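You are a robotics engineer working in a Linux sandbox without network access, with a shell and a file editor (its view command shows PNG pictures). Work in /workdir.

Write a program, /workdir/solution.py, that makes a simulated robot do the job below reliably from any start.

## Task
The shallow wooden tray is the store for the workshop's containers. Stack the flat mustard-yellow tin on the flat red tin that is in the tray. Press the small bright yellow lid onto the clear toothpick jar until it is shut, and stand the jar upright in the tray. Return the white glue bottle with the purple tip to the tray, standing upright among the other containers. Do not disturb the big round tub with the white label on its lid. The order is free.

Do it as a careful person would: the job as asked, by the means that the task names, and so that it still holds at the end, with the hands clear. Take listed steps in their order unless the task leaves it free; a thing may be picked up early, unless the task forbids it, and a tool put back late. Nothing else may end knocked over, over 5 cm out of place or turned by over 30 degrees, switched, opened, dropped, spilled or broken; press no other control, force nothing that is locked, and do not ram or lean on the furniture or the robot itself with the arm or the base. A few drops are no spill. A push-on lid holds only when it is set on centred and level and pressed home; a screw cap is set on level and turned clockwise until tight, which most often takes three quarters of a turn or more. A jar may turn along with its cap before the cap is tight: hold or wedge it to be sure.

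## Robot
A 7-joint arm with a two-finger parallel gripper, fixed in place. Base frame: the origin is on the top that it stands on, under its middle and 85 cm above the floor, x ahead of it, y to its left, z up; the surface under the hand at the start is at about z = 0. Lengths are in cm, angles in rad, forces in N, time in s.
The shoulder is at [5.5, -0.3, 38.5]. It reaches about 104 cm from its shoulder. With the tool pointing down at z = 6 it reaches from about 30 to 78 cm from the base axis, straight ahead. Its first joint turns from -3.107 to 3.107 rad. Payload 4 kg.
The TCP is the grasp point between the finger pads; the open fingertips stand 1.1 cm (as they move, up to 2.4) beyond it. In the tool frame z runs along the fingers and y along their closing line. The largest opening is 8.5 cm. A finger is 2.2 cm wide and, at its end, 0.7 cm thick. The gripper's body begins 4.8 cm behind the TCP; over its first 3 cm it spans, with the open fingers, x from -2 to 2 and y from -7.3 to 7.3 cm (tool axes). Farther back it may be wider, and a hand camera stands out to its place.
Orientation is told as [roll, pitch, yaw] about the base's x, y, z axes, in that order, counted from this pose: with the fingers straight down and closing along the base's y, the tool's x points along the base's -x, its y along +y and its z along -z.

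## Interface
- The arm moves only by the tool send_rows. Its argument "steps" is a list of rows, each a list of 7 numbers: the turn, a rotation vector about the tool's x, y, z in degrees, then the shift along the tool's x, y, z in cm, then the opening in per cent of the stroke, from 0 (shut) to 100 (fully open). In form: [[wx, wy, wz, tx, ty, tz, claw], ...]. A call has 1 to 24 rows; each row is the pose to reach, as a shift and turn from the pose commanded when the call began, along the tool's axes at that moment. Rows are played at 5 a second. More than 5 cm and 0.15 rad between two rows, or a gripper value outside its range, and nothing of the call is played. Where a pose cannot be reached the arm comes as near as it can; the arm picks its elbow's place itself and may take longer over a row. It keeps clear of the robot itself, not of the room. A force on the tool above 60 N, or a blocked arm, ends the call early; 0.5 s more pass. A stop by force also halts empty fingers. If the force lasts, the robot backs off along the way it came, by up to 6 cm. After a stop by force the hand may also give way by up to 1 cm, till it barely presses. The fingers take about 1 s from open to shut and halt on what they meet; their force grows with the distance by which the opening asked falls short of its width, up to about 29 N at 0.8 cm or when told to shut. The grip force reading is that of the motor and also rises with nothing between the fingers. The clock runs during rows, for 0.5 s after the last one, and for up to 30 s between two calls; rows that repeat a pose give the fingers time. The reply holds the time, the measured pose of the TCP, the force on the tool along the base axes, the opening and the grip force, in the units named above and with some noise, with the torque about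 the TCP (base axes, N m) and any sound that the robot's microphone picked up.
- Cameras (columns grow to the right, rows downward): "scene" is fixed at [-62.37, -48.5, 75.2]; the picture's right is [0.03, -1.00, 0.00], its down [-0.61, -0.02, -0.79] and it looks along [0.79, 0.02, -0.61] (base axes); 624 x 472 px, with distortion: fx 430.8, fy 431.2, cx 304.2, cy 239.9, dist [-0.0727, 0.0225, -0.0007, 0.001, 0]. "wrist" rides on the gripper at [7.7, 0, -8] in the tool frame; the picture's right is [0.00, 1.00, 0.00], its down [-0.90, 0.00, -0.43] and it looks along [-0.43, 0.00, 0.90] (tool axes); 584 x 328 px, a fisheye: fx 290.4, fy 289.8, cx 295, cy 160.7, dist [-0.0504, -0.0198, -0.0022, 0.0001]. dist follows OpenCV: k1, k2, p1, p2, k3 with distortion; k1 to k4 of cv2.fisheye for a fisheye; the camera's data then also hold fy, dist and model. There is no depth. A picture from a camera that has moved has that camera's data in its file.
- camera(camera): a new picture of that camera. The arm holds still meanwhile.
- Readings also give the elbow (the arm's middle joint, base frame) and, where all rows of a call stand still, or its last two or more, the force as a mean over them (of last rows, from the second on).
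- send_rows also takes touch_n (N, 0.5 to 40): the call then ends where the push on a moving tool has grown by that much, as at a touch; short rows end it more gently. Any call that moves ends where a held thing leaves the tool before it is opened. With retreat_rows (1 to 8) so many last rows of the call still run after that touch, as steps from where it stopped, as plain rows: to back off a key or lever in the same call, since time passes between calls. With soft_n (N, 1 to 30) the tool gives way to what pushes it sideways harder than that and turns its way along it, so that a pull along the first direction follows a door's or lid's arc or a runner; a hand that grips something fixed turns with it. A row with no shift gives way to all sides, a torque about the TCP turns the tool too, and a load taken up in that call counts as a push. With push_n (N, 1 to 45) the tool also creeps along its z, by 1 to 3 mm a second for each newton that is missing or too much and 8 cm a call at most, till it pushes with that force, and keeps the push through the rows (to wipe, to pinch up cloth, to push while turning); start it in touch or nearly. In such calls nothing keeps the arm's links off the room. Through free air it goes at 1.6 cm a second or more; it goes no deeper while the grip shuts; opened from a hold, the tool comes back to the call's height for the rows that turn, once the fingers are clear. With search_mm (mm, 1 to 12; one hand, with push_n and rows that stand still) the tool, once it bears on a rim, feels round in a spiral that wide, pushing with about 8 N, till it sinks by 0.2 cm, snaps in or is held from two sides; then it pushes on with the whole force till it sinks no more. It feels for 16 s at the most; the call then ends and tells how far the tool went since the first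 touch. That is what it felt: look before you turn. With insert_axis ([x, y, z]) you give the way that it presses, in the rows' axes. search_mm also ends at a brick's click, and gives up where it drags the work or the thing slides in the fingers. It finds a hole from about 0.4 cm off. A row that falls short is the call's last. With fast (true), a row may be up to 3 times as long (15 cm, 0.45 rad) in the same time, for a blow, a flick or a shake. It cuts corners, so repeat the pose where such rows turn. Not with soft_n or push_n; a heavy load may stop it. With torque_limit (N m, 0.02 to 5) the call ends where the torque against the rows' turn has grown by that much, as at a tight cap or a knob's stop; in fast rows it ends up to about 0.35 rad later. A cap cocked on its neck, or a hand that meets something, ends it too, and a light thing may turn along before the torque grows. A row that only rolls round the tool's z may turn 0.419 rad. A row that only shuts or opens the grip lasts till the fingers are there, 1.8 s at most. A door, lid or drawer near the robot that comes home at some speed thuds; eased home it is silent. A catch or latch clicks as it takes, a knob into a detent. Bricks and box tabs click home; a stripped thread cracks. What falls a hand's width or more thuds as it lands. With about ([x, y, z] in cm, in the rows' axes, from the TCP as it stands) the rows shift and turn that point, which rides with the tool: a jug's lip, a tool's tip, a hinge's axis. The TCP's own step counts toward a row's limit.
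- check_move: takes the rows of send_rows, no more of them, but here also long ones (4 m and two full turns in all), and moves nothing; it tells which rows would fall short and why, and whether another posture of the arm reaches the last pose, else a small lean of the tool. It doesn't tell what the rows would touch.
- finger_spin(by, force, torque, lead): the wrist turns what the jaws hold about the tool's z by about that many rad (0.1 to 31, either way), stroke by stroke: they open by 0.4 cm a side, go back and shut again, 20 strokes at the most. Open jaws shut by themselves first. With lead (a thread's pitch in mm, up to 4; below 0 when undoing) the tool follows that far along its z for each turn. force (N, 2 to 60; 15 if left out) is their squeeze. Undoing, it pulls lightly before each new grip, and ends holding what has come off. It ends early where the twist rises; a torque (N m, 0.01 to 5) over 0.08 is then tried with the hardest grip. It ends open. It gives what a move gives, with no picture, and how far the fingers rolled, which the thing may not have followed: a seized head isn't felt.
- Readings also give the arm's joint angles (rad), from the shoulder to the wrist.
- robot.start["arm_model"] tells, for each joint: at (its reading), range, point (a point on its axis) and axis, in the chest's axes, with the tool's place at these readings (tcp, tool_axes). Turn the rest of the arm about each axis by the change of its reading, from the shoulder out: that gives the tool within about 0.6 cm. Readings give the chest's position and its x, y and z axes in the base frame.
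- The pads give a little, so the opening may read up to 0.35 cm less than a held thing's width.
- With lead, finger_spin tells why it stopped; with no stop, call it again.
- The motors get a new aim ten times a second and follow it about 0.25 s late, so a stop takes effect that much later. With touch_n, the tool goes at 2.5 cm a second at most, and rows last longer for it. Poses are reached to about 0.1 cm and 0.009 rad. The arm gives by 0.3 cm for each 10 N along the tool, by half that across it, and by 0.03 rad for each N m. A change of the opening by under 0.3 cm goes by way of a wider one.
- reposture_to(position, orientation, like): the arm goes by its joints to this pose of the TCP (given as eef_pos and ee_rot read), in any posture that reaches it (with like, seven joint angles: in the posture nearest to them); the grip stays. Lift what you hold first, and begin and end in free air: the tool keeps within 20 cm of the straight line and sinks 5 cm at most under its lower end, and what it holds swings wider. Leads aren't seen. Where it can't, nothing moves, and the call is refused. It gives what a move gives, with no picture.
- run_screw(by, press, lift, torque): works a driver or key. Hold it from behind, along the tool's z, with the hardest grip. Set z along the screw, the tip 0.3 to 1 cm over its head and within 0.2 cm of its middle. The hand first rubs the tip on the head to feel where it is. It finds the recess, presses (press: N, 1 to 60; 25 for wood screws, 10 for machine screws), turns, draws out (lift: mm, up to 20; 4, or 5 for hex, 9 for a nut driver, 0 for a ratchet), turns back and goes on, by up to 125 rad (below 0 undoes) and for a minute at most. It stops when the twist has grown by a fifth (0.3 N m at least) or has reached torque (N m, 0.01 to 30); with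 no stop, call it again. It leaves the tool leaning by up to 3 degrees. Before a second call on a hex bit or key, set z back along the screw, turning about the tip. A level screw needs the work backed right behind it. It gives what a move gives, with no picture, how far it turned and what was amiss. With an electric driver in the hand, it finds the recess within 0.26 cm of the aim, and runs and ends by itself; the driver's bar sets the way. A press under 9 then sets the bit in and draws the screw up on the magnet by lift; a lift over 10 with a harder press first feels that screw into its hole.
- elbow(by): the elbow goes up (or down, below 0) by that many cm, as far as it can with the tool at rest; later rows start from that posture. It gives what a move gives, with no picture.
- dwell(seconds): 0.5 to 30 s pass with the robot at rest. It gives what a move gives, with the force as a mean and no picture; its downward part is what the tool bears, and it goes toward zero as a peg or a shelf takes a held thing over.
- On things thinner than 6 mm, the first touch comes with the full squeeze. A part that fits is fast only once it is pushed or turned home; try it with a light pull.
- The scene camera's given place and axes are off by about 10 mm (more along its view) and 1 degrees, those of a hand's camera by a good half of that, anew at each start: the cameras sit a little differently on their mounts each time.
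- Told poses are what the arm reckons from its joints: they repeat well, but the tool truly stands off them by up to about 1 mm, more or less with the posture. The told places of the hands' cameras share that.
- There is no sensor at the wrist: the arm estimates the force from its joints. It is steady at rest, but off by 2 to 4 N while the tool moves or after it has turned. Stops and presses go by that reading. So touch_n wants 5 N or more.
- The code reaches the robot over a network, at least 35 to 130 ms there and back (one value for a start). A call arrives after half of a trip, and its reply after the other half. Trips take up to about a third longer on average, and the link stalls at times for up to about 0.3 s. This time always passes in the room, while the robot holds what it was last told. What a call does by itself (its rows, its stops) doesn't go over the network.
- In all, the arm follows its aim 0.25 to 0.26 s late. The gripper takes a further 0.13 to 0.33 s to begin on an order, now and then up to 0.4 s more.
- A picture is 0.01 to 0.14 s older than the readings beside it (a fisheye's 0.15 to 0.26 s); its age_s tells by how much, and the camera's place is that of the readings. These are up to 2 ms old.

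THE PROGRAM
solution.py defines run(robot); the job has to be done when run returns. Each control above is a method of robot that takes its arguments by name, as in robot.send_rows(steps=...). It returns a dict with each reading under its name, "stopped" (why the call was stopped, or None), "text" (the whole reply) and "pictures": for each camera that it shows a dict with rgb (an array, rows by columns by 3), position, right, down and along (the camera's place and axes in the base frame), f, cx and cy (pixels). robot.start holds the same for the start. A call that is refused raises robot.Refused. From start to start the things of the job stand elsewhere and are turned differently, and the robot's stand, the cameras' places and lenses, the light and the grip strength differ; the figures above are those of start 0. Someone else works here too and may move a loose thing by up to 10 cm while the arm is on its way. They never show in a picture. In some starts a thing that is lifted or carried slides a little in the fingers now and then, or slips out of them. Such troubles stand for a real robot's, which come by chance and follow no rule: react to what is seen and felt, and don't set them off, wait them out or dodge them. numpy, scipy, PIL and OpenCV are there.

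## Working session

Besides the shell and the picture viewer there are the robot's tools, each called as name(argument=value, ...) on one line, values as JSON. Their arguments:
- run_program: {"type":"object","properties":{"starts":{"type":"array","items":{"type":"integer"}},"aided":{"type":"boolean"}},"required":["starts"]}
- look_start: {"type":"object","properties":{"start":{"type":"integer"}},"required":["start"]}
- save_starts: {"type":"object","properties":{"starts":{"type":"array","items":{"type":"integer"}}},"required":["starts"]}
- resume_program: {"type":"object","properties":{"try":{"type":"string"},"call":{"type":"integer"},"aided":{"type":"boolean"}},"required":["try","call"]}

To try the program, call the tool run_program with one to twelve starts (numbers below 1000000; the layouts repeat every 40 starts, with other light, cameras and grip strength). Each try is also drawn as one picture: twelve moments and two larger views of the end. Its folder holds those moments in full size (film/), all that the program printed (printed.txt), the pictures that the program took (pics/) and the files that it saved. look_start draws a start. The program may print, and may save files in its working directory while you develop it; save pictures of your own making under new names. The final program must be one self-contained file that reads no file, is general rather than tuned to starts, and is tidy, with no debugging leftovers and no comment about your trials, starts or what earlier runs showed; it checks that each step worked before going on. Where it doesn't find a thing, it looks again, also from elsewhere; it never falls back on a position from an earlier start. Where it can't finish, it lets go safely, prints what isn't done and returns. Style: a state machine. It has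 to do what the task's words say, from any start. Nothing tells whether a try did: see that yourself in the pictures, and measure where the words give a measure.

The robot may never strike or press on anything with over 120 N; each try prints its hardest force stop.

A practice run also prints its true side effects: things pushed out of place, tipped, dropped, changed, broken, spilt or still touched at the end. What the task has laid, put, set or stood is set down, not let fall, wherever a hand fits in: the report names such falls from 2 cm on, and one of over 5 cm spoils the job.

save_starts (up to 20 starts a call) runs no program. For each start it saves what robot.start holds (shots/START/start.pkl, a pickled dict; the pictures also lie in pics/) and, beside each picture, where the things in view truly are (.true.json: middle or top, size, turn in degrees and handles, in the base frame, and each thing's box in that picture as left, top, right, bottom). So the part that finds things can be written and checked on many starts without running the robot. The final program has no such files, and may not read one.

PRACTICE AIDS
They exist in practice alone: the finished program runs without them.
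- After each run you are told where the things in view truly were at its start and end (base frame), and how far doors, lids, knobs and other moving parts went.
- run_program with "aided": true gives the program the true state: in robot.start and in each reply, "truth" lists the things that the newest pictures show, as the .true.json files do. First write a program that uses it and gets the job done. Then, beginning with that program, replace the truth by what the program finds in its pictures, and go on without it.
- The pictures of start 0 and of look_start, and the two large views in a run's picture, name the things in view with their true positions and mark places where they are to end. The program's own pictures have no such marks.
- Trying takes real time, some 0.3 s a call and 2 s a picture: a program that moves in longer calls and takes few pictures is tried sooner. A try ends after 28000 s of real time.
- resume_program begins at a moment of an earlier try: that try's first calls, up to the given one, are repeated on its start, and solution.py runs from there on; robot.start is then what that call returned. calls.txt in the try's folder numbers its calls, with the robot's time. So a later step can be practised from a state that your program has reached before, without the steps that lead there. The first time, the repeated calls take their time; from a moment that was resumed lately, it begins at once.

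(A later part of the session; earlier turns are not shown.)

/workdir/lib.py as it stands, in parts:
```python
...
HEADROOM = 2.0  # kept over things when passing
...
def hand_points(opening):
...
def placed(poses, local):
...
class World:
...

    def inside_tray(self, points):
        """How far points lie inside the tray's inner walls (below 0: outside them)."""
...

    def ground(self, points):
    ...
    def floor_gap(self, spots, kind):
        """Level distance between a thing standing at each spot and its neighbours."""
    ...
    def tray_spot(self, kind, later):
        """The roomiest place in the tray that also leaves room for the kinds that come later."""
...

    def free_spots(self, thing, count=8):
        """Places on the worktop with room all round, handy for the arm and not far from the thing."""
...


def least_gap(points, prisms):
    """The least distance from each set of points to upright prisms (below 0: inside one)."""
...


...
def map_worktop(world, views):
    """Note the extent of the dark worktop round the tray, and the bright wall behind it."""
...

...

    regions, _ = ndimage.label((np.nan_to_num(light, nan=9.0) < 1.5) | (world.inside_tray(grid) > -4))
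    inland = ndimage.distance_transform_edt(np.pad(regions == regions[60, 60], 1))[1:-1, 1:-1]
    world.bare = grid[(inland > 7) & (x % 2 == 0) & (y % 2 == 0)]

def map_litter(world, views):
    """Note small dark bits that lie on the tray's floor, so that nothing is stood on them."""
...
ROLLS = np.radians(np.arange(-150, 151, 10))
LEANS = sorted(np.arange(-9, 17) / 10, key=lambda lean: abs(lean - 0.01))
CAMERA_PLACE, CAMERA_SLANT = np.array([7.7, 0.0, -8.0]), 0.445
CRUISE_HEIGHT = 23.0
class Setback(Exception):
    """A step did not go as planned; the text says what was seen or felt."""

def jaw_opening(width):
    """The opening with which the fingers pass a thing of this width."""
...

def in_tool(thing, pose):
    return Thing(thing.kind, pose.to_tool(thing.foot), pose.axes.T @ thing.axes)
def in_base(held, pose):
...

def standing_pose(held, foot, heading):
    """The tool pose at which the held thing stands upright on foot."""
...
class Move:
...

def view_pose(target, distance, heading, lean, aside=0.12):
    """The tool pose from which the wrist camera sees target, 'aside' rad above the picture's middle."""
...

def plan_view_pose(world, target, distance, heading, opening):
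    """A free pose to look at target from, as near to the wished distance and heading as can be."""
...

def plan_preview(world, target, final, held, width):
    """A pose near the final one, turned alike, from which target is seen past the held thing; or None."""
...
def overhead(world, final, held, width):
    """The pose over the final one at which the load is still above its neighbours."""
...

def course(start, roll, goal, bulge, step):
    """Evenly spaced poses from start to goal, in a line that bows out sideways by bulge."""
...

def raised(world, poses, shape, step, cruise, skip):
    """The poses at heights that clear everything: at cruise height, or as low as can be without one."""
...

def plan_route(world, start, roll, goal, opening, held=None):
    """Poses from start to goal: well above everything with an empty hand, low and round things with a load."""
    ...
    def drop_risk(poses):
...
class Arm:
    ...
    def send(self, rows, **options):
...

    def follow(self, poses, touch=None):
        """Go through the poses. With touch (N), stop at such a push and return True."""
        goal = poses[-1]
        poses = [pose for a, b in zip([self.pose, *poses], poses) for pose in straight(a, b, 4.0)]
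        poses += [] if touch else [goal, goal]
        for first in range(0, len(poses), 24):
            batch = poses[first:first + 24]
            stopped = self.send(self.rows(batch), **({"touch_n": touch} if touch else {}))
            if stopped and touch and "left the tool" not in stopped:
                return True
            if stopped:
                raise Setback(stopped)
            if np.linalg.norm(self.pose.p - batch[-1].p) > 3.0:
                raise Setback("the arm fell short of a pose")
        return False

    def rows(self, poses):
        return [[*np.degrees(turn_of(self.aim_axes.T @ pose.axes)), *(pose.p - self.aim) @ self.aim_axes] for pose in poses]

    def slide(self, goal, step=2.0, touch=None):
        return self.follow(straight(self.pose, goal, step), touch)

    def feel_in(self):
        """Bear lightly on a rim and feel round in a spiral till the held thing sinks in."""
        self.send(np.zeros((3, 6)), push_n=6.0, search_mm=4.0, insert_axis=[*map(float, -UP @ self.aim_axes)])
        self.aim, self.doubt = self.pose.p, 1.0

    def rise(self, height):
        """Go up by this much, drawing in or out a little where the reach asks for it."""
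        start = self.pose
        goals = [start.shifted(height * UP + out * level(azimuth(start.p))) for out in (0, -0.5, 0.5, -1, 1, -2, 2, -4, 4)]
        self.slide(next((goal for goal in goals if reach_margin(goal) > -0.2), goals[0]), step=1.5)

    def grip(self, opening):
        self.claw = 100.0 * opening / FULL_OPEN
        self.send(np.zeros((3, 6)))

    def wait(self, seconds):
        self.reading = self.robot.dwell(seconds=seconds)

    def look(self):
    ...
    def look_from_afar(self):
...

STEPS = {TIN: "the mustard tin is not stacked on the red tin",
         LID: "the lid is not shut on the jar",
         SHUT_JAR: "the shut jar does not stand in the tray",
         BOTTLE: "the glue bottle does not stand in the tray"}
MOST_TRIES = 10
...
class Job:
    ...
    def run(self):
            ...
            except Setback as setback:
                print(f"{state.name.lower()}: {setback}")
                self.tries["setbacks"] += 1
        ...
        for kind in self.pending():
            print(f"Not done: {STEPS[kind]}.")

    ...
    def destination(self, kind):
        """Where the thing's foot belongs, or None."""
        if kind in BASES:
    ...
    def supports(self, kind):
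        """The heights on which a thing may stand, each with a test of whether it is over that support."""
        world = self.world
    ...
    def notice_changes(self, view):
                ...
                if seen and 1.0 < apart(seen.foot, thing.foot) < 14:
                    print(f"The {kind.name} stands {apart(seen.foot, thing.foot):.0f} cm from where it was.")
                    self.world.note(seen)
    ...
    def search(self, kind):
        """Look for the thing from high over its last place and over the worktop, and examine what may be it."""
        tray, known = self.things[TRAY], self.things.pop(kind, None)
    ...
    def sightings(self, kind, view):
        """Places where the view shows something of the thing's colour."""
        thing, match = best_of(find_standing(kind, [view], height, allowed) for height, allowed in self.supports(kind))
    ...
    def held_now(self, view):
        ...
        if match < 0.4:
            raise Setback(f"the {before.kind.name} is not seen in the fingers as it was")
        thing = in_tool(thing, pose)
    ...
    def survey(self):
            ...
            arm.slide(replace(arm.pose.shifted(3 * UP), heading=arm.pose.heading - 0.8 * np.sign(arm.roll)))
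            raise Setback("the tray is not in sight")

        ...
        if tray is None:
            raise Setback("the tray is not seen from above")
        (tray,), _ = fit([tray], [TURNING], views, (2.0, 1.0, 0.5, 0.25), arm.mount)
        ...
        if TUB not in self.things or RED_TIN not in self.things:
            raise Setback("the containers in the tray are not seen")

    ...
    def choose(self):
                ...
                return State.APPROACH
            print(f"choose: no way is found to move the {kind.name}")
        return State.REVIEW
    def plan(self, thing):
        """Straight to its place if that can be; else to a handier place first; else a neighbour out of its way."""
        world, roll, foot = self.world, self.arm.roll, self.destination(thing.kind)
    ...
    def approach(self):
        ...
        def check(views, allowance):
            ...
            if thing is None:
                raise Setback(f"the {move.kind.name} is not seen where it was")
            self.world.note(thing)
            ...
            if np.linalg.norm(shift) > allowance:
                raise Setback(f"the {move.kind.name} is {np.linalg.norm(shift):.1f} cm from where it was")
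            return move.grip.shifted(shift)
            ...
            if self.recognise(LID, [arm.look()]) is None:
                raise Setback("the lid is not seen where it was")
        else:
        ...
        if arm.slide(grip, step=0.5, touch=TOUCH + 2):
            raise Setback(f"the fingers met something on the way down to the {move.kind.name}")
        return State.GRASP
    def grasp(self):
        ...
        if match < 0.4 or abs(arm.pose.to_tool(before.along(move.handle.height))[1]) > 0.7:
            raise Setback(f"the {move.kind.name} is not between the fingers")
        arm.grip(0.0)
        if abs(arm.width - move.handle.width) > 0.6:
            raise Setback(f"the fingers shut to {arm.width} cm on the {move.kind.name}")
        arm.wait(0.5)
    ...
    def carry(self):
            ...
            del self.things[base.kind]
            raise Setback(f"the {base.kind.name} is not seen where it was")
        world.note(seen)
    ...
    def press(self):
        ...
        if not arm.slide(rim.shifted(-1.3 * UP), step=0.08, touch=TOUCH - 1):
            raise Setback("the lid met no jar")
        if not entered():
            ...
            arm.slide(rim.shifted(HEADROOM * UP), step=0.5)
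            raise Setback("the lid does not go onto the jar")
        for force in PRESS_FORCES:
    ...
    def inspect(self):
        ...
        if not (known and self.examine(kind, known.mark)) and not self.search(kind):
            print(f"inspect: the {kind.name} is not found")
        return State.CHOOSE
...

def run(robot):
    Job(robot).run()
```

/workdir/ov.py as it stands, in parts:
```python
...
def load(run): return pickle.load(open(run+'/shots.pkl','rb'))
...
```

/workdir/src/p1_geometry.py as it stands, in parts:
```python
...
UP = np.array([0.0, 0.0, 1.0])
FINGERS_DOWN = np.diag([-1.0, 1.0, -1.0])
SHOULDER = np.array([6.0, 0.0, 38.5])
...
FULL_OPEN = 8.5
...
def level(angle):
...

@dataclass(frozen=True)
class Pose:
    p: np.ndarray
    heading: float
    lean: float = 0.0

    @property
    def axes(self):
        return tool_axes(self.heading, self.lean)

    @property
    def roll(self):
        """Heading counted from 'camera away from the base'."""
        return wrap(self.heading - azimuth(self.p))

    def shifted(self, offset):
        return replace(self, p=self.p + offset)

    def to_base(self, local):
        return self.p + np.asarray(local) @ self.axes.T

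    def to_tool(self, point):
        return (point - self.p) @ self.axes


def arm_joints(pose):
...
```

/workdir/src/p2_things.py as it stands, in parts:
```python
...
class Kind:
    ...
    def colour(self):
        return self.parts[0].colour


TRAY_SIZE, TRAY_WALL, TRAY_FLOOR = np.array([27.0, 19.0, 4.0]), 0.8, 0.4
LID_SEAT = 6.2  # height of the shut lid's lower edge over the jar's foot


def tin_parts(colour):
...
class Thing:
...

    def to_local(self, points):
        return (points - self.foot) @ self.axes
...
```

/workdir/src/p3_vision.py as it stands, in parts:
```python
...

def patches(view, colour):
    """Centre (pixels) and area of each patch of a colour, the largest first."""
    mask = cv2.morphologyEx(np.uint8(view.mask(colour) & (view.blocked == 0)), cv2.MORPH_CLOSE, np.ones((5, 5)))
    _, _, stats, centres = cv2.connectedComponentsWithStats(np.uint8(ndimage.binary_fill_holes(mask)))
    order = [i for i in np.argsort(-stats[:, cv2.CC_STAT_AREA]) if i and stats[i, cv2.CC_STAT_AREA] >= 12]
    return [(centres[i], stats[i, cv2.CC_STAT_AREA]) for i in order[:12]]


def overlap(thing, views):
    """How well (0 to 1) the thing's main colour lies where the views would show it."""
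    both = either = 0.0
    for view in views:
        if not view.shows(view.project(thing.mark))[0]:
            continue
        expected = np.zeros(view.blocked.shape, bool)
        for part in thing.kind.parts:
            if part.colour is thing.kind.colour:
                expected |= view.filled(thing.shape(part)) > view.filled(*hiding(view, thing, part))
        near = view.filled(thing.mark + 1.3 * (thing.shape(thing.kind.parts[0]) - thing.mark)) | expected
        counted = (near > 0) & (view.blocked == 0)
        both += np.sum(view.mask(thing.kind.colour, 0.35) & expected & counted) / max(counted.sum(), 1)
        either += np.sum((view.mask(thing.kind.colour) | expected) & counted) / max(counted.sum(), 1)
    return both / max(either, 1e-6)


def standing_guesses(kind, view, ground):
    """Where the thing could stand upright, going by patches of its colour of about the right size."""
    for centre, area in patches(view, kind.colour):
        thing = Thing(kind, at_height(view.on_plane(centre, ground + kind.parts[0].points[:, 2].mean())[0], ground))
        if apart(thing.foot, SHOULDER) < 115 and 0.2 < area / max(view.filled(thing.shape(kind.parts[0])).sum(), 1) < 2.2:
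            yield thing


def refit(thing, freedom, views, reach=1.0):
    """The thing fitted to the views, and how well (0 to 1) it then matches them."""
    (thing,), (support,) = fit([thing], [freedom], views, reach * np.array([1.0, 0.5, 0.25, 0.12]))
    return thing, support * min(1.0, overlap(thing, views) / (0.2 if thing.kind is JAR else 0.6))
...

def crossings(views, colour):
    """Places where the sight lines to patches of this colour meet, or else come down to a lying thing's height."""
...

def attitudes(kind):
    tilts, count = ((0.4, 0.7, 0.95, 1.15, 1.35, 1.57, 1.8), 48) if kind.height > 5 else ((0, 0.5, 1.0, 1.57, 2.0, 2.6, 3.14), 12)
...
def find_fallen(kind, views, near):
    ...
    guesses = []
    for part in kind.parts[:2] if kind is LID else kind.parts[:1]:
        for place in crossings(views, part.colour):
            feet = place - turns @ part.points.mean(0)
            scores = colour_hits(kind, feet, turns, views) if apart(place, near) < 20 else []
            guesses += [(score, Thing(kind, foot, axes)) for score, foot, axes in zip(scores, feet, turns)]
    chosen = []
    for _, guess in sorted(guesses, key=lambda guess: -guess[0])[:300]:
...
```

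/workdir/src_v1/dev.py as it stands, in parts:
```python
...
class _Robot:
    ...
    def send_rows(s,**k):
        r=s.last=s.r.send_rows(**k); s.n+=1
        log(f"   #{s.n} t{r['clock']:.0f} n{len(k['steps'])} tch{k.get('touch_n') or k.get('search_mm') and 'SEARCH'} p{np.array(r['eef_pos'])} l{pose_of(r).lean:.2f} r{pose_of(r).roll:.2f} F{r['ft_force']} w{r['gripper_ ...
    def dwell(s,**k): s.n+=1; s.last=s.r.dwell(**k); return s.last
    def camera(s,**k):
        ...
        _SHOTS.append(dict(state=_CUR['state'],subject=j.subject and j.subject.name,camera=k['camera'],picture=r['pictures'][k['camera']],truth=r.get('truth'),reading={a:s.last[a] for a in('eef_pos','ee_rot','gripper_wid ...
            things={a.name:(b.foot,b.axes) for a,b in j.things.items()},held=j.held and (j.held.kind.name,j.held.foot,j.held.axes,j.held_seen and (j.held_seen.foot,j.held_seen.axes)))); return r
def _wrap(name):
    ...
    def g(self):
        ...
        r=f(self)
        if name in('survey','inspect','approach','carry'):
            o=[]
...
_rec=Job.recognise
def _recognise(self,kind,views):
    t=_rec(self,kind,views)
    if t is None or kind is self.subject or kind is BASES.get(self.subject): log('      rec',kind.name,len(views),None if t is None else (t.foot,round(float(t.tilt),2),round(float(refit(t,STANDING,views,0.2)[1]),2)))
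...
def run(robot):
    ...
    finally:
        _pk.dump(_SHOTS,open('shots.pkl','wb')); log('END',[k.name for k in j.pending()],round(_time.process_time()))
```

```bash
cd /workdir && python - <<'EOF'
def edit(p,*pairs):
    s=open(p).read()
    for a,b in pairs:
        assert a in s,(p,a)
        s=s.replace(a,b)
    open(p,'w').write(s)
def between(p,a,b,new):
    s=open(p).read(); i=s.index(a); j=s.index(b,i) if b else len(s)
    open(p,'w').write(s[:i]+new+s[j:])

edit('src/p1_geometry.py',('''    def shifted(self, offset):''','''    @property
    def skew(self):
        """How far the hand leans out of the arm's upright plane."""
        return abs(np.sin(self.roll) * np.sin(self.lean))

    def shifted(self, offset):'''))

edit('src/p2_things.py',('''    def to_local(self, points):''','''    @property
    def hull(self):
        """A convex shape that covers most of what the thing hides."""
        radius, top = self.kind.bulk[0]
        return self.to_base(lathe((radius, 0), (radius, top))[::3])

    def stood(self, foot):
        """The thing upright on this foot, facing as it does now."""
        return Thing(self.kind, foot, turn(bearing(self.axes[:, 0]) * UP))

    def to_local(self, points):'''))

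p='src/p3_vision.py'
between(p,'def patches(view, colour):','def standing_guesses','''def patches(view, colour):
    """Centre (pixels) and area of each patch of a colour, the largest first."""
    mask = cv2.morphologyEx(np.uint8(view.mask(colour) & (view.blocked == 0)), cv2.MORPH_CLOSE, np.ones((5, 5)))
    _, _, stats, centres = cv2.connectedComponentsWithStats(mask if colour is BLACK else np.uint8(ndimage.binary_fill_holes(mask)))
    order = [i for i in np.argsort(-stats[:, cv2.CC_STAT_AREA]) if i and stats[i, cv2.CC_STAT_AREA] >= 12]
    return [(centres[i], stats[i, cv2.CC_STAT_AREA]) for i in order[:16]]


def glimpses(view, part):
    """Sight lines to patches that could be this part of a fallen thing, each with the place where it would lie."""
    for centre, area in patches(view, part.colour):
        place = view.on_plane(centre, 2.3)[0]
        share = area / np.pi / (np.abs(part.points[:, 0]).max() * view.focal[0] / np.linalg.norm(place - view.origin)) ** 2
        if apart(place, SHOULDER) < 110 and (part.colour is not BLACK or 0.5 < share < 1.8):
            yield view.rays(centre)[0], place


def overlap(thing, views):
    """How well (0 to 1) the thing's main colour lies where the views would show it."""
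    main = thing.kind.parts[1 if thing.kind is LID and thing.tilt > 2.0 else 0]
    shape = thing.shape(main)
    both = either = 1e-3
    for view in views:
        if not view.shows(view.project(shape.mean(0)))[0]:
            continue
        expected = np.zeros(view.blocked.shape, bool)
        for part in thing.kind.parts:
            if part.colour is main.colour:
                expected |= view.filled(thing.shape(part)) > view.filled(*hiding(view, thing, part))
        counted = ((view.filled(1.3 * shape - 0.3 * shape.mean(0)) > 0) | expected) & (view.blocked == 0)
        both += np.sum(view.mask(main.colour, 0.35) & expected & counted) / max(counted.sum(), 1)
        either += np.sum((view.mask(main.colour) | expected) & counted) / max(counted.sum(), 1)
    return both / either


''')
between(p,'def crossings(views, colour):','def attitudes','''def crossings(views, part, near):
    """Places near this one where the part may be: where sight lines to its colour meet, or come down."""
    lines = [[(view.origin, ray, place) for ray, place in glimpses(view, part) if apart(place, near) < 22][:3] for view in views]
    places = []
    for first, second in combinations(lines, 2):
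        for (a, u, _), (b, v, _) in product(first, second):
            s, t = np.linalg.lstsq(np.c_[u, -v], b - a, rcond=None)[0]
            if np.linalg.norm(a + s * u - b - t * v) < 1.5 and -1 < a[2] + s * u[2] < 17:
                places.append((a + s * u + b + t * v) / 2)
    places += [found[0][2] for found in lines if found]
    return [place for i, place in enumerate(places) if all(np.linalg.norm(place - other) > 0.8 for other in places[:i])]


''')
edit(p,('''    for part in kind.parts[:2] if kind is LID else kind.parts[:1]:
        for place in crossings(views, part.colour):
            feet = place - turns @ part.points.mean(0)
            scores = colour_hits(kind, feet, turns, views) if apart(place, near) < 20 else []
            guesses += [(score, Thing(kind, foot, axes)) for score, foot, axes in zip(scores, feet, turns)]
''','''    for part in kind.clues:
        for place in crossings(views, part, near):
            feet = place - turns @ part.points.mean(0)
            scores = colour_hits(kind, feet, turns, views)
            guesses += [(score, Thing(kind, foot, axes)) for score, foot, axes in zip(scores, feet, turns)]
'''))
edit('src/p2_things.py',('''        return self.parts[0].colour
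''','''        return self.parts[0].colour

    @property
    def clues(self):
        """The parts to look out for when it has fallen: an upturned lid shows little but its black inside."""
        return self.parts[:2 if self is LID else 1]
'''))

p='src/p4_world.py'
between(p,'@dataclass\nclass World:','    def inside_tray','''@dataclass
class World:
    things: dict = field(default_factory=dict)
    unsure: set = field(default_factory=set)   # kinds that may no longer be where they are noted
    walls: list = field(default_factory=list)  # (outward normal, offset)
    worktop: np.ndarray = field(default_factory=lambda: np.zeros((0, 3)))  # places well inside its edges
    litter: np.ndarray = field(default_factory=lambda: np.zeros((0, 3)))   # places where nothing should be stood

    def note(self, thing):
        self.things[thing.kind] = thing
        self.unsure.discard(thing.kind)

    def knows(self, kind):
        return kind in self.things and kind not in self.unsure

    def in_front(self, view, kind, place):
        """Shapes of the other things that may hide this place from the view."""
        return [thing.hull for thing in self.things.values() if thing.kind not in (kind, TRAY, *self.unsure)
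                and np.linalg.norm(thing.along(thing.kind.bulk[0][1]) - view.origin) < np.linalg.norm(place - view.origin) - 2]

    def off_worktop(self, places):
        """How far each place is from the part of the worktop where a falling thing is safe."""
        return cdist(places[:, :2], self.worktop[:, :2]).min(1, initial=99.0)

''')
between(p,'    def free_spots(self','def least_gap','''    def free_spots(self, thing, count=6):
        """Places on the worktop with room all round, handy for the arm and not far from the thing."""
        places = self.worktop[self.inside_tray(self.worktop) < 0]
        gap = np.minimum(self.floor_gap(places, thing.kind), cdist(places, self.litter).min(1, initial=99.0))
        radius = np.linalg.norm(places[:, :2] - SHOULDER[:2], axis=1)
        cost = (np.linalg.norm(places - thing.middle, axis=1) + 6 * np.maximum(9 - gap, 0)
                + 6 * np.maximum(np.abs(radius - 55) - 14, 0))
        spots = []
        for i in np.argsort(cost):
            if len(spots) < count and gap[i] > 3 and all(apart(places[i], spot) > 7 for spot in spots):
                spots.append(places[i])
        return spots

    def spot_under(self, thing):
        """The place right under a carried thing, in a list that is empty unless it can stand there."""
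        spot = at_height(thing.foot, self.ground(thing.foot))[None]
        free = self.floor_gap(spot, thing.kind)[0] > 0.3 and cdist(spot, self.litter).min(initial=99.0) > thing.kind.radius
        return list(spot) if free and self.off_worktop(spot)[0] < 3 else []


''')
edit(p,('''    inland = ndimage.distance_transform_edt(np.pad(regions == regions[60, 60], 1))[1:-1, 1:-1]
    world.bare = grid[(inland > 7) & (x % 2 == 0) & (y % 2 == 0)]''','''    inland = ndimage.distance_transform_edt(np.pad(ndimage.binary_fill_holes(regions == regions[60, 60]), 1))[1:-1, 1:-1]
    world.worktop = grid[(inland > 7) & (x % 2 == 0) & (y % 2 == 0)]'''))

p='src/p5_planning.py'
between(p,'def jaw_opening','def in_tool','''def jaw_opening(width, play=2.2):
    """The opening with which the fingers pass a thing of this width."""
    return min(width + play, FULL_OPEN)


''')
between(p,'def standing_pose','def view_pose','''def resting_pose(held, spot, heading, tilt):
    """The tool pose at which the held thing rests on the spot: upright, on its side or upside down."""
    lean = np.arctan2(held.axis[0], -held.axis[2])
    pose = Pose(spot, heading, lean - np.copysign(tilt, lean))
    thing = in_base(held, pose)
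    return pose.shifted(spot - (at_height(thing.middle, thing.points[:, 2].min()) if tilt else thing.foot))


def roomiest(world, poses, openings, rise, skip, roll):
    """The pose with the best mix of room, spare reach (also 'rise' higher) and little turning; and its cost."""
    reach = np.array([min(reach_margin(pose), reach_margin(pose.shifted(rise * UP))) for pose in poses])
    poses, reach = [pose for pose, margin in zip(poses, reach) if margin > 0], reach[reach > 0]
    if not poses:
        return None, np.inf
    room = np.minimum(*[world.room(placed(poses, hand_points(opening)), skip) for opening in openings])
    awkward = np.array([0.05 * (abs(pose.roll - roll) + abs(pose.roll)) + pose.skew for pose in poses])
    cost = (np.interp(room, [0.15, 0.7, 1.5, 4.0], [3.0, 0.8, 0.3, 0.0]) + np.interp(reach, [0, 1.5], [0.2, 0.0])
            + awkward + np.where(room < 0.15, np.inf, 0.0))
    return (poses[np.argmin(cost)], cost.min()) if np.isfinite(cost.min()) else (None, np.inf)


def grip_pose(world, thing, handle, heading, lean):
    """The pose that has the handle between the pads and the hand off the ground, or None."""
    pose = Pose(thing.along(handle.height), heading, lean)
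    pose = pose.shifted((handle.bite - fingertip(handle.width)) * pose.axes[:, 2])
    rise = max(0.25 - hand_height(world, pose, handle.width), 0.0)
    return pose.shifted(rise * UP) if rise < 0.6 else None


def hand_height(world, pose, opening):
    """How far the hand's lowest point is over the ground."""
    return pose.to_base(hand_points(opening))[:, 2].min() - world.ground(pose.p)


def hover_rise(thing, pose, opening):
    """How far above a grip pose the fingers are clear of the thing's top."""
    return max(thing.points[:, 2].max() + 1.5 - pose.to_base(hand_points(opening))[:, 2].min(), 2.0)


@dataclass(frozen=True)
class Move:
    """Take a thing by this handle, and put it on the spot with this tilt. home: that is where it belongs."""
    kind: Kind
    handle: Handle
    opening: float
    spot: np.ndarray
    tilt: float
    home: bool
    grip: Pose = None


def plan_placing(world, move, held, roll):
    """The best tool pose for putting the held thing on its spot, and its cost."""
    poses = [resting_pose(held, move.spot, azimuth(move.spot) + r, move.tilt) for r in ROLLS]
    opened = held.to_local(hand_points(move.opening))
    short = max(0.2 - hand_height(world, poses[0], move.handle.width), 0.0)
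    if short > (0.05 if move.home else 1.2) or least_gap(opened, Thing(held.kind, 0 * UP).prisms(opened[:, :2])) < 0.2:
        return None, np.inf
    poses = [pose.shifted(short * UP) for pose in poses]
    rise = hover_rise(in_base(held, poses[0]), poses[0], move.opening)
    skip = (LID, JAR) if move.home and move.kind is LID else (move.kind,)
    pose, cost = roomiest(world, poses, (move.handle.width, move.opening), rise, skip, roll)
    return pose, cost + short + 0.3 * abs(poses[0].lean)


def handles(thing):
    """Where the thing can be gripped, each with a cost: a lying thing is best held near its middle."""
    if thing.tilt < 0.6 or not thing.kind.waists:
        return [(thing.kind.handle, 0.0)]
    width = round(np.ptp(thing.shape(thing.kind.parts[-1]) @ level(bearing(thing.axis) + np.pi / 2)), 1)
    choices = [Handle(height, width, 1.2) for height in thing.kind.waists] + [thing.kind.handle]
    return [(handle, 0.12 * abs(handle.height - thing.kind.waists[0])) for handle in choices]


def plan_move(world, thing, spots, roll, home=False, tilt=0.0):
    """The best way to put the thing on one of these spots, or None."""
    if np.sin(thing.tilt) < 0.2:
        fans = [azimuth(thing.middle) + ROLLS]
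    else:
        fans = [bearing(thing.axis) + side + np.array([0.0]) for side in (0, np.pi)]
    best, best_cost = None, np.inf
    for (play, play_cost), (handle, handle_cost), lean, headings in product(((2.2, 0.0), (1.2, 1.5)), handles(thing), LEANS, fans):
        least = play_cost + handle_cost + 0.7 * abs(lean)
        if least >= best_cost:
            continue
        opening = jaw_opening(handle.width, play)
        poses = [pose for pose in (grip_pose(world, thing, handle, heading, lean) for heading in headings) if pose]
        rise = poses and hover_rise(thing, poses[0], opening)
        grip, grip_cost = roomiest(world, poses, (handle.width, opening), rise, (thing.kind,), roll)
        for order, spot in enumerate(spots):
            move, cost = Move(thing.kind, handle, opening, spot, tilt, home, grip), least + grip_cost + 0.1 * order
            if cost < best_cost:
                cost += plan_placing(world, move, in_tool(thing, grip), grip.roll)[1]
            if cost < best_cost:
                best, best_cost = move, cost
    return best


''')
between(p,'def plan_view_pose','def plan_preview','''def plan_view_pose(world, target, distance, heading, opening, subject=None):
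    """A free pose with a clear sight of target, as near to the wished distance and heading as can be."""
    lowest = 2.5 if subject is None or world.knows(subject) else subject.height + 2.0
    choices = sorted(((abs(spin) + 1.5 * abs(lean) + 0.1 * extra, spin, lean, extra)
                      for spin in np.radians(np.arange(-180, 180, 20)) for lean in LEANS[:20] for extra in (0, 5, 11)))
    for sight_needed, (_, spin, lean, extra) in product((1.5, -np.inf), choices):
        pose = view_pose(target, distance + extra, heading + spin, lean)
        if reach_margin(pose) > 0.5 and pose.skew < 0.35:
            points = pose.to_base(hand_points(opening))
            sight = np.linspace(target, pose.to_base(CAMERA_PLACE), 12)[2:]
            if points[:, 2].min() > lowest and world.room(points) > 2.0 and world.room(sight, (subject,)) > sight_needed:
                return pose
    raise Setback("there is no free place to look from")


''')
between(p,'def course(','def raised','''def course(start, roll, goal, bulge, step, staged):
    """Evenly spaced poses from start to goal, in a line that bows out by bulge. staged: roll with the hand upright."""
    shift = goal.p - start.p
    stages = np.array([(roll, start.lean)] + [(roll, 0), (goal.roll, 0)] * staged + [(goal.roll, goal.lean)])
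    run = np.append(0, np.cumsum(np.linalg.norm(np.diff(stages, axis=0), axis=1) + 1e-6))
    length = np.linalg.norm(shift[:2]) + 1.2 * np.linalg.norm(bulge)
    share = np.linspace(0, 1, int(max(length / step, run[-1] / 0.08)) + 2)
    places = start.p + np.outer(share, shift) + np.outer(np.sin(np.pi / 2 * np.minimum(1, 3 * np.minimum(share, 1 - share))), bulge)
    rolls, leans = (np.interp(share * run[-1], run, values) for values in stages.T)
    return [Pose(p, azimuth(p) + r, lean) for p, r, lean in zip(places, rolls, leans)]


''')
between(p,'def plan_route',None,'''def drop_risk(world, held, poses):
    """How much harm a slip could do along the way: it grows with the height, and near the worktop's edge."""
    points = placed(poses, held.points)
    return np.sum(1 + 1.2 * np.maximum(points[..., 2].min(1) - HEADROOM, 0) + 0.7 * world.off_worktop(points.mean(1)))


def plan_route(world, start, roll, goal, opening, held=None):
    """Poses from start to goal: well above everything with an empty hand, low and round things with a load."""
    shape = np.vstack([hand_points(opening)] + ([held.points] if held else []))
    step, skip = (1.5, (held.kind,)) if held else (3.0, ())
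    least_reach = min(reach_margin(start), 0.0) - 0.3
    aside = level(bearing(goal.p - start.p) + np.pi / 2)
    bows = [size * aside for size in ((0, 5, -5, 9, -9, 13, -13, 20, -20) if apart(start.p, goal.p) > 12 else (0,))]
    detours = [size * level(angle) for size in (6, 14) for angle in np.arange(8) * np.pi / 4]
    skewed = np.sin(min(max(abs(roll), abs(goal.roll)), np.pi / 2)) * max(abs(start.lean), abs(goal.lean)) > 0.25
    stagings = (False,) if held and in_base(held, start).tilt < 0.6 else (skewed, not skewed)

    for bulges, cruise, staged in product((bows, detours), (None,) if held else (CRUISE_HEIGHT, 0.0), stagings):
        routes = (raised(world, course(start, roll, goal, bulge, step, staged), shape, step, cruise, skip) for bulge in bulges)
        routes = (poses for poses in routes if min(reach_margin(pose) for pose in poses[1:]) > least_reach)
        best = min(routes, key=lambda poses: drop_risk(world, held, poses), default=None) if held else next(routes, None)
        if best:
            corners = [start] + best + [goal]
            return [pose for a, b in zip(corners, corners[1:]) for pose in straight(a, b, 1.5 * step)]
    raise Setback("there is no clear route")
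''')

p='src/p6_arm.py'
between(p,'''    @property
    def roll(self):''','''    @property
    def width''','''    @property
    def roll(self):
        """The pose's roll, on the side to which the wrist is wound."""
        joints = self.reading["joint angles"]
        roll, wound = self.pose.roll, joints[4] + joints[6]
        return roll + 2 * np.pi * np.sign(wound) * (abs(roll - wound) > np.pi)

    @property
    def twisted(self):
        """Whether the forearm has wound round farther than the hand's lean calls for."""
        joints = np.abs(self.reading["joint angles"])
        return joints[4] > 1.5 + 2 * self.pose.skew or max(joints[2], joints[4], joints[6]) > 2.95

''')
between(p,'    def follow(self','    def rows(self','''    def follow(self, poses, touch=None):
        """Go through the poses. With touch (N), stop at such a push and return True."""
        goal = poses[-1]
        poses = [pose for a, b in zip([self.pose, *poses], poses) for pose in straight(a, b, 4.0)]
        poses += [] if touch else [goal, goal]
        size = 10 if not touch and max(pose.skew for pose in poses) > 0.15 else 24
        for first in range(0, len(poses), size):
            batch = poses[first:first + size]
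            if not touch:
                self.raise_elbow()
            stopped = self.send(self.rows(batch), **({"touch_n": touch} if touch else {}))
            if stopped and touch and "left the tool" not in stopped:
                return True
            if stopped:
                raise Setback(stopped)
            if np.linalg.norm(self.pose.p - batch[-1].p) > 3.0:
                raise Setback("the arm fell short of a pose")
        return False

    def raise_elbow(self):
        """The elbow wanders sideways as the hand turns; bring it back up, away from the wall."""
        stray = arm_joints(self.pose)[1] - self.reading["elbow"]
        if np.linalg.norm(stray) > 13.0 and stray[2] > 1.0 and self.pose.p[2] > 12.0:
            self.shift_posture(self.robot.elbow, by=float(stray[2]))

    def untwist(self, pose):
        """Go to this pose, which is in free air, in the arm's plain posture."""
        orientation = Rotation.from_matrix(pose.axes @ FINGERS_DOWN).as_euler("xyz")
        self.shift_posture(self.robot.reposture_to, position=pose.p.tolist(), orientation=orientation.tolist(),
                           like=[float(azimuth(pose.p)), 0.4, 0.0, 1.6, 0.0, 1.1, float(pose.roll)])

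    def shift_posture(self, control, **arguments):
        try:
            self.reading = control(**arguments)
        except self.robot.Refused as refusal:
            raise Setback(f"a change of posture was refused: {refusal}")
        (self.aim, self.aim_axes), self.doubt = tool_of(self.reading), 1.0
        if self.reading["stopped"]:
            raise Setback(self.reading["stopped"])

''')
edit(p,('''    def wait(self, seconds):''','''    @property
    def holding(self):
        """Whether something keeps the fingers from shutting as far as they are told."""
        return self.width > self.claw * FULL_OPEN / 100.0 + 0.4

    def wait(self, seconds):'''))
EOF
cat > src/p7_job.py <<'EOF'


# ---------------------------------------------------------------------------
# The job, as a state machine
# ---------------------------------------------------------------------------

class State(Enum):
    SURVEY = auto()    # find the tray and the things, and calibrate the wrist camera
    CHOOSE = auto()    # pick the next move
    APPROACH = auto()  # look closely, and bring the open fingers round the thing
    GRASP = auto()     # shut the fingers, see how the thing sits in them, and lift it
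    CARRY = auto()     # take it to just over its place, watching it on the way
    SET_DOWN = auto()  # lower it till it touches, and let go
    PRESS = auto()     # press the lid home
    INSPECT = auto()   # see where and how the thing now stands
    RECOVER = auto()   # after a setback: free the hand safely
    REVIEW = auto()    # look over the tray and all that is near it
    LEAVE = auto()     # take the hand away
    DONE = auto()


STEPS = {TIN: "the mustard tin is not stacked on the red tin",
         LID: "the lid is not shut on the jar",
         SHUT_JAR: "the shut jar does not stand in the tray",
         BOTTLE: "the glue bottle does not stand in the tray"}
BASES = {TIN: RED_TIN, LID: JAR}
MOST_TRIES, MOST_SURVEYS, MOST_SETBACKS = 14, 6, 40
GOOD_MATCH = 0.6
SQUEEZE = 1.2  # shutting this far past a thing's width gives the full grip
TOUCH = 6.0
PRESS_FORCES = (15.0, 22.0, 28.0)


class Job:
    def __init__(self, robot):
        self.arm = Arm(robot)
        self.world = World()
        self.things = self.world.things
        self.tries = Counter()
        self.surveyed = False
        self.shaken = False    # something has fallen or been bumped since the last review
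        self.reviewed = False  # nothing has been handled since the last review
        self.fallen = set()    # kinds that slipped and have not been set down since
        self.subject = None    # the kind of thing being worked on
        self.move = None
        self.held = None       # the thing in the fingers, in the tool frame
        self.held_seen = None  # the same, as the wrist camera makes it out from so close
        self.slid = 0.0        # how far it has slid since it was gripped
        self.final = None      # the tool pose at which the held thing rests on its place

    def run(self):
        state = State.SURVEY
        while state is not State.DONE:
            try:
                state = getattr(self, state.name.lower())()
            except Setback as setback:
                print(f"{state.name.lower()}: {setback}")
                self.tries[Setback] += 1
                state = (State.DONE if state is State.LEAVE else
                         State.RECOVER if self.tries[Setback] < MOST_SETBACKS else State.LEAVE)
        for kind in self.pending():
            print(f"Not done: {STEPS[kind]}.")

    # -- What is done, and what belongs where --------------------------------

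    def pending(self):
        return [kind for kind in STEPS if not self.is_done(kind)]

    def is_done(self, kind):
        if kind is LID:
            return SHUT_JAR in self.things
        if not self.world.knows(kind) or kind in self.fallen or (self.held and self.held.kind is kind):
            return False
        thing = self.things[kind]
        if kind is TIN:
            top = self.destination(TIN)
            return thing.upright and top is not None and np.linalg.norm(thing.foot - top) < 0.8
        return thing.upright and self.world.inside_tray(thing.foot) > 1.8 and abs(thing.foot[2] - TRAY_FLOOR) < 0.3

    def destination(self, kind):
        """Where the thing's foot belongs, or None."""
        if kind in BASES:
            base = self.things.get(BASES[kind])
            return base.along(base.kind.height) if base and base.upright else None
        return self.world.tray_spot(kind, [other for other in (SHUT_JAR, BOTTLE) if other is not kind and not self.is_done(other)])

    def plan(self, thing):
        """Straight to its place if that can be; else to a handier place first; else a neighbour out of its way."""
        world, roll, spot = self.world, self.arm.roll, self.destination(thing.kind)
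        handy = thing.upright and not (thing.kind is LID and thing.foot[2] > 0)
        move = plan_move(world, thing, [spot], roll, home=True) if handy and spot is not None else None
        if move is None and spot is not None:
            for tilt in (0.0, np.pi / 2, np.pi):
                if move is None and tilt < thing.tilt + 0.6:
                    move = plan_move(world, thing, world.free_spots(thing), roll, tilt=tilt)
        for other in sorted(self.things.values(), key=lambda other: apart(other.middle, thing.middle)):
            in_the_way = apart(other.middle, thing.middle) < 16 or world.inside_tray(other.foot) > 0
            if move is None and other is not thing and other.kind in STEPS and world.knows(other.kind) and in_the_way:
                move = plan_move(world, other, world.free_spots(other), roll)
        return move

    # -- Moving and looking --------------------------------------------------

    def travel(self, goal):
        arm = self.arm
        if arm.twisted and self.surveyed and not self.held:
            arm.rise(max(30.0 - arm.pose.p[2], 0.5))
            hub = at_height(self.things[TRAY].foot, 36.0)
            arm.untwist(Pose(hub, azimuth(hub)))
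        arm.follow(plan_route(self.world, arm.pose, arm.roll, goal, arm.width, self.held))
        if np.linalg.norm(arm.pose.p - goal.p) > 0.4:
            arm.slide(goal)

    def look_at(self, target, distance, heading, subject=None):
        self.travel(plan_view_pose(self.world, target, distance, heading, self.arm.width, subject))
        return self.arm.look()

    def supports(self, kind):
        """The heights on which a thing may stand, each with a test of whether it is over that support."""
        world = self.world
        yield TRAY_FLOOR, lambda thing: world.inside_tray(thing.foot) > 0
        if kind not in (TUB, RED_TIN):
            yield 0.0, lambda thing: world.inside_tray(thing.foot) < -TRAY_WALL
        base = self.things.get(BASES.get(kind))
        if base:
            yield base.along(base.kind.height)[2], lambda thing: apart(thing.foot, base.foot) < base.kind.radius

    def recognise(self, kind, views, near=None):
        """The thing as these views show it, or None. With near, it may lie anyhow about that place."""
        known = self.things.get(kind)
        place = known.mark if near is None and known else near
        if place is not None:
            views = [view.past(self.world.in_front(view, kind, place)) for view in views]
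        matches = [refit(known, sliding(known), views)] if self.world.knows(kind) else []
        if best_of(matches)[1] < 0.8:
            matches += [find_standing(kind, views, height, over) for height, over in self.supports(kind)]
        if best_of(matches)[1] < 0.75 and near is not None and kind in STEPS:
            thing, match = find_fallen(kind, views, near)
            matches += [(self.settled(thing), match - 0.1)] if thing else []
        thing, match = best_of(matches)
        return thing if match > GOOD_MATCH else None

    def settled(self, thing):
        """The thing stood on its support if it is upright for all that a picture tells; a dome hides its tilt."""
        if thing.tilt > (0.8 if thing.kind is LID else 0.12):
            return thing
        thing = thing.stood(thing.middle - thing.kind.height / 2 * UP)
        heights = [height for height, over in self.supports(thing.kind) if over(thing) and abs(height - thing.foot[2]) < 0.9]
        return thing.stood(at_height(thing.foot, heights[-1])) if heights else thing

    def notice_changes(self, view):
        """Follow loose things that this view shows to stand elsewhere than they did; returns whether any do."""
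        changed = False
        for kind, thing in list(self.things.items()):
            if kind.handle and kind is not self.subject and thing.upright and view.shows(view.project(thing.mark), 15)[0]:
                seen = self.recognise(kind, [view])
                if seen and 0.6 + 0.03 * np.linalg.norm(thing.mark - view.origin) < apart(seen.foot, thing.foot) < 14:
                    print(f"The {kind.name} stands {apart(seen.foot, thing.foot):.0f} cm from where it was.")
                    self.world.note(seen)
                    changed = True
        return changed

    def examine(self, kind, place):
        """Look closely from two or three sides for the thing near this place, and note it if it is there."""
        roll = np.clip(self.arm.roll, -1.2, 1.2)
        views = [self.look_at(place, 24, azimuth(place) + roll, kind)]
        for turned in (1.1, 2.4):
            views.append(self.look_at(place, 20, azimuth(place) + roll - np.copysign(turned, roll), kind))
            thing = self.recognise(kind, views, place)
            if thing:
                self.world.note(thing)
                self.notice_changes(views[0])
                return True
        return False

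    def search(self, kind):
        """Look for the thing from high over its last place and over the worktop, and examine what may be it."""
        self.world.unsure.add(kind)
        tray, known = self.things[TRAY], self.things.get(kind)
        places = [tray.to_base([u, v, 0]) for u, v in ((0, 0), (0, 26), (0, -26), (12, 0), (-12, 0))]
        examined = []
        for place in ([at_height(known.middle, 0)] if known else []) + places:
            view = self.look_at(place, 42, self.arm.pose.heading)
            for spot in self.sightings(kind, view):
                if all(apart(spot, other) > 4 for other in examined):
                    examined.append(spot)
                    if self.examine(kind, spot):
                        return True
        return False

    def sightings(self, kind, view):
        """Places where the view shows something of the thing's colour."""
        thing, match = best_of(find_standing(kind, [view], height, over) for height, over in self.supports(kind))
        spots = [thing.mark] if match > 0.4 else []
        if kind in STEPS:
            spots += [place for part in kind.clues for _, place in list(glimpses(view, part))[:2]]
        return [spot for spot in spots if self.world.off_worktop(spot[None])[0] < 25]

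    def watch_load(self, view):
        """Follow the held thing if the view shows it to have slid in the fingers; returns whether it has."""
        arm, view = self.arm, view.whole()
        before = in_base(self.held_seen, arm.pose)
        if not arm.holding:
            raise Setback(f"the {before.kind.name} has left the fingers")
        thing, match = refit(before, FLOATING, [view], 0.4)
        drift = np.subtract(*[view.project(each.shape(each.kind.parts[0])) for each in (thing, before)])
        if match > 0.45 and np.linalg.norm(drift, axis=1).mean() < (2.5 if thing.kind is LID else 7.0):
            return False
        thing, match = find_slid(before, self.move.handle, arm.pose, view)
        if match < 0.4 and self.move.home:
            raise Setback(f"the {before.kind.name} is not seen in the fingers as it was")
        if match < 0.4:
            return False
        seen, held = in_tool(thing, arm.pose), self.held
        shift = np.linalg.norm(seen.middle - self.held_seen.middle)
        print(f"The {held.kind.name} has slid by {shift:.1f} cm in the fingers.")
        self.held = Thing(held.kind, held.foot + seen.foot - self.held_seen.foot, seen.axes @ self.held_seen.axes.T @ held.axes)
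        self.held_seen, self.slid = seen, self.slid + max(shift, 0.2)
        return True

    def let_go(self, thing):
        self.world.note(thing)
        self.held = None
        self.arm.grip(self.move.opening)
        self.arm.rise(hover_rise(thing, self.arm.pose, self.move.opening))

    # -- States --------------------------------------------------------------

    def survey(self):
        arm, world = self.arm, self.world
        self.tries[State.SURVEY] += 1
        tray, match = best_of(find_standing(TRAY, [view]) for view in (arm.look_from_afar(), arm.look()))
        if match < 0.25:
            arm.slide(replace(arm.pose.shifted(3 * UP), heading=arm.pose.heading - 0.8 * np.sign(arm.roll)))
            raise Setback("the tray is not in sight")

        side = np.sign(arm.roll)
        centre = tray.along(TRAY.height)
        self.travel(Pose(at_height(centre, max(arm.pose.p[2], 30.0)), azimuth(centre) + np.clip(arm.roll, -2.6, 2.6)))
        views = [self.look_at(centre, 42, azimuth(centre) + side * roll) for roll in (1.5, 0.0, -1.5)]
        tray, _ = find_standing(TRAY, views, allowed=lambda thing: apart(thing.foot, centre) < 12)
        if tray is None:
            raise Setback("the tray is not seen from above")
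        (tray,), _ = fit([tray], [TURNING], views, (2.0, 1.0, 0.5, 0.25), arm.mount)
        world.note(tray)
        map_worktop(world, views)
        for kind in (TUB, RED_TIN, TIN, LID, JAR, BOTTLE):
            thing = self.recognise(kind, views) or next(filter(None, (self.recognise(kind, [view]) for view in views)), None)
            if thing:
                world.note(thing)
        for kind in (BOTTLE, TUB, RED_TIN, TIN, LID, JAR):
            if not world.knows(kind):
                self.search(kind)
        if not world.knows(TUB) or not world.knows(RED_TIN):
            raise Setback("the containers in the tray are not seen")

        red = self.things[RED_TIN].mark
        views += [self.look_at(red, 22, azimuth(red) + side * roll) for roll in (-1.4, 0.0, 1.4)]
        things = [self.things[kind] for kind in (TRAY, RED_TIN, TUB, TIN, LID) if world.knows(kind)]
        for thing in fit(things, [sliding(thing) for thing in things], views, (0.8, 0.4, 0.2, 0.12), arm.mount)[0]:
            world.note(thing)
        map_litter(world, views)
        self.surveyed = True
        return State.CHOOSE

    def choose(self):
        if self.shaken:
            return State.REVIEW
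        for kind in self.pending():
            if self.tries[kind] >= MOST_TRIES or (kind is SHUT_JAR and kind not in self.things):
                continue
            self.tries[kind] += 1
            missing = [needed for needed in (kind, BASES.get(kind)) if needed and not self.world.knows(needed)]
            if missing:
                self.tries[kind] += 2
                self.subject = missing[0]
                return State.INSPECT
            self.move = self.plan(self.things[kind])
            if self.move:
                self.subject, self.reviewed = self.move.kind, False
                return State.APPROACH
            print(f"choose: no way is found to move the {kind.name}")
        return State.LEAVE if self.reviewed else State.REVIEW

    def approach(self):
        arm, move = self.arm, self.move
        believed = self.things[move.kind]
        arm.grip(move.opening)

        def check(view, allowance):
            thing = self.recognise(move.kind, [view])
            if thing is None:
                self.world.unsure.add(move.kind)
                raise Setback(f"the {move.kind.name} is not seen where it was")
            self.world.note(thing)
            shift = thing.along(move.handle.height) - believed.along(move.handle.height)
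            if np.linalg.norm(shift) > allowance:
                raise Setback(f"the {move.kind.name} is {np.linalg.norm(shift):.1f} cm from where it was")
            return move.grip.shifted(shift)

        view = self.look_at(believed.mark, 24, move.grip.heading, move.kind)
        if self.notice_changes(view):
            return State.CHOOSE
        grip = check(view, 1.5)
        rise = hover_rise(believed, move.grip, move.opening)
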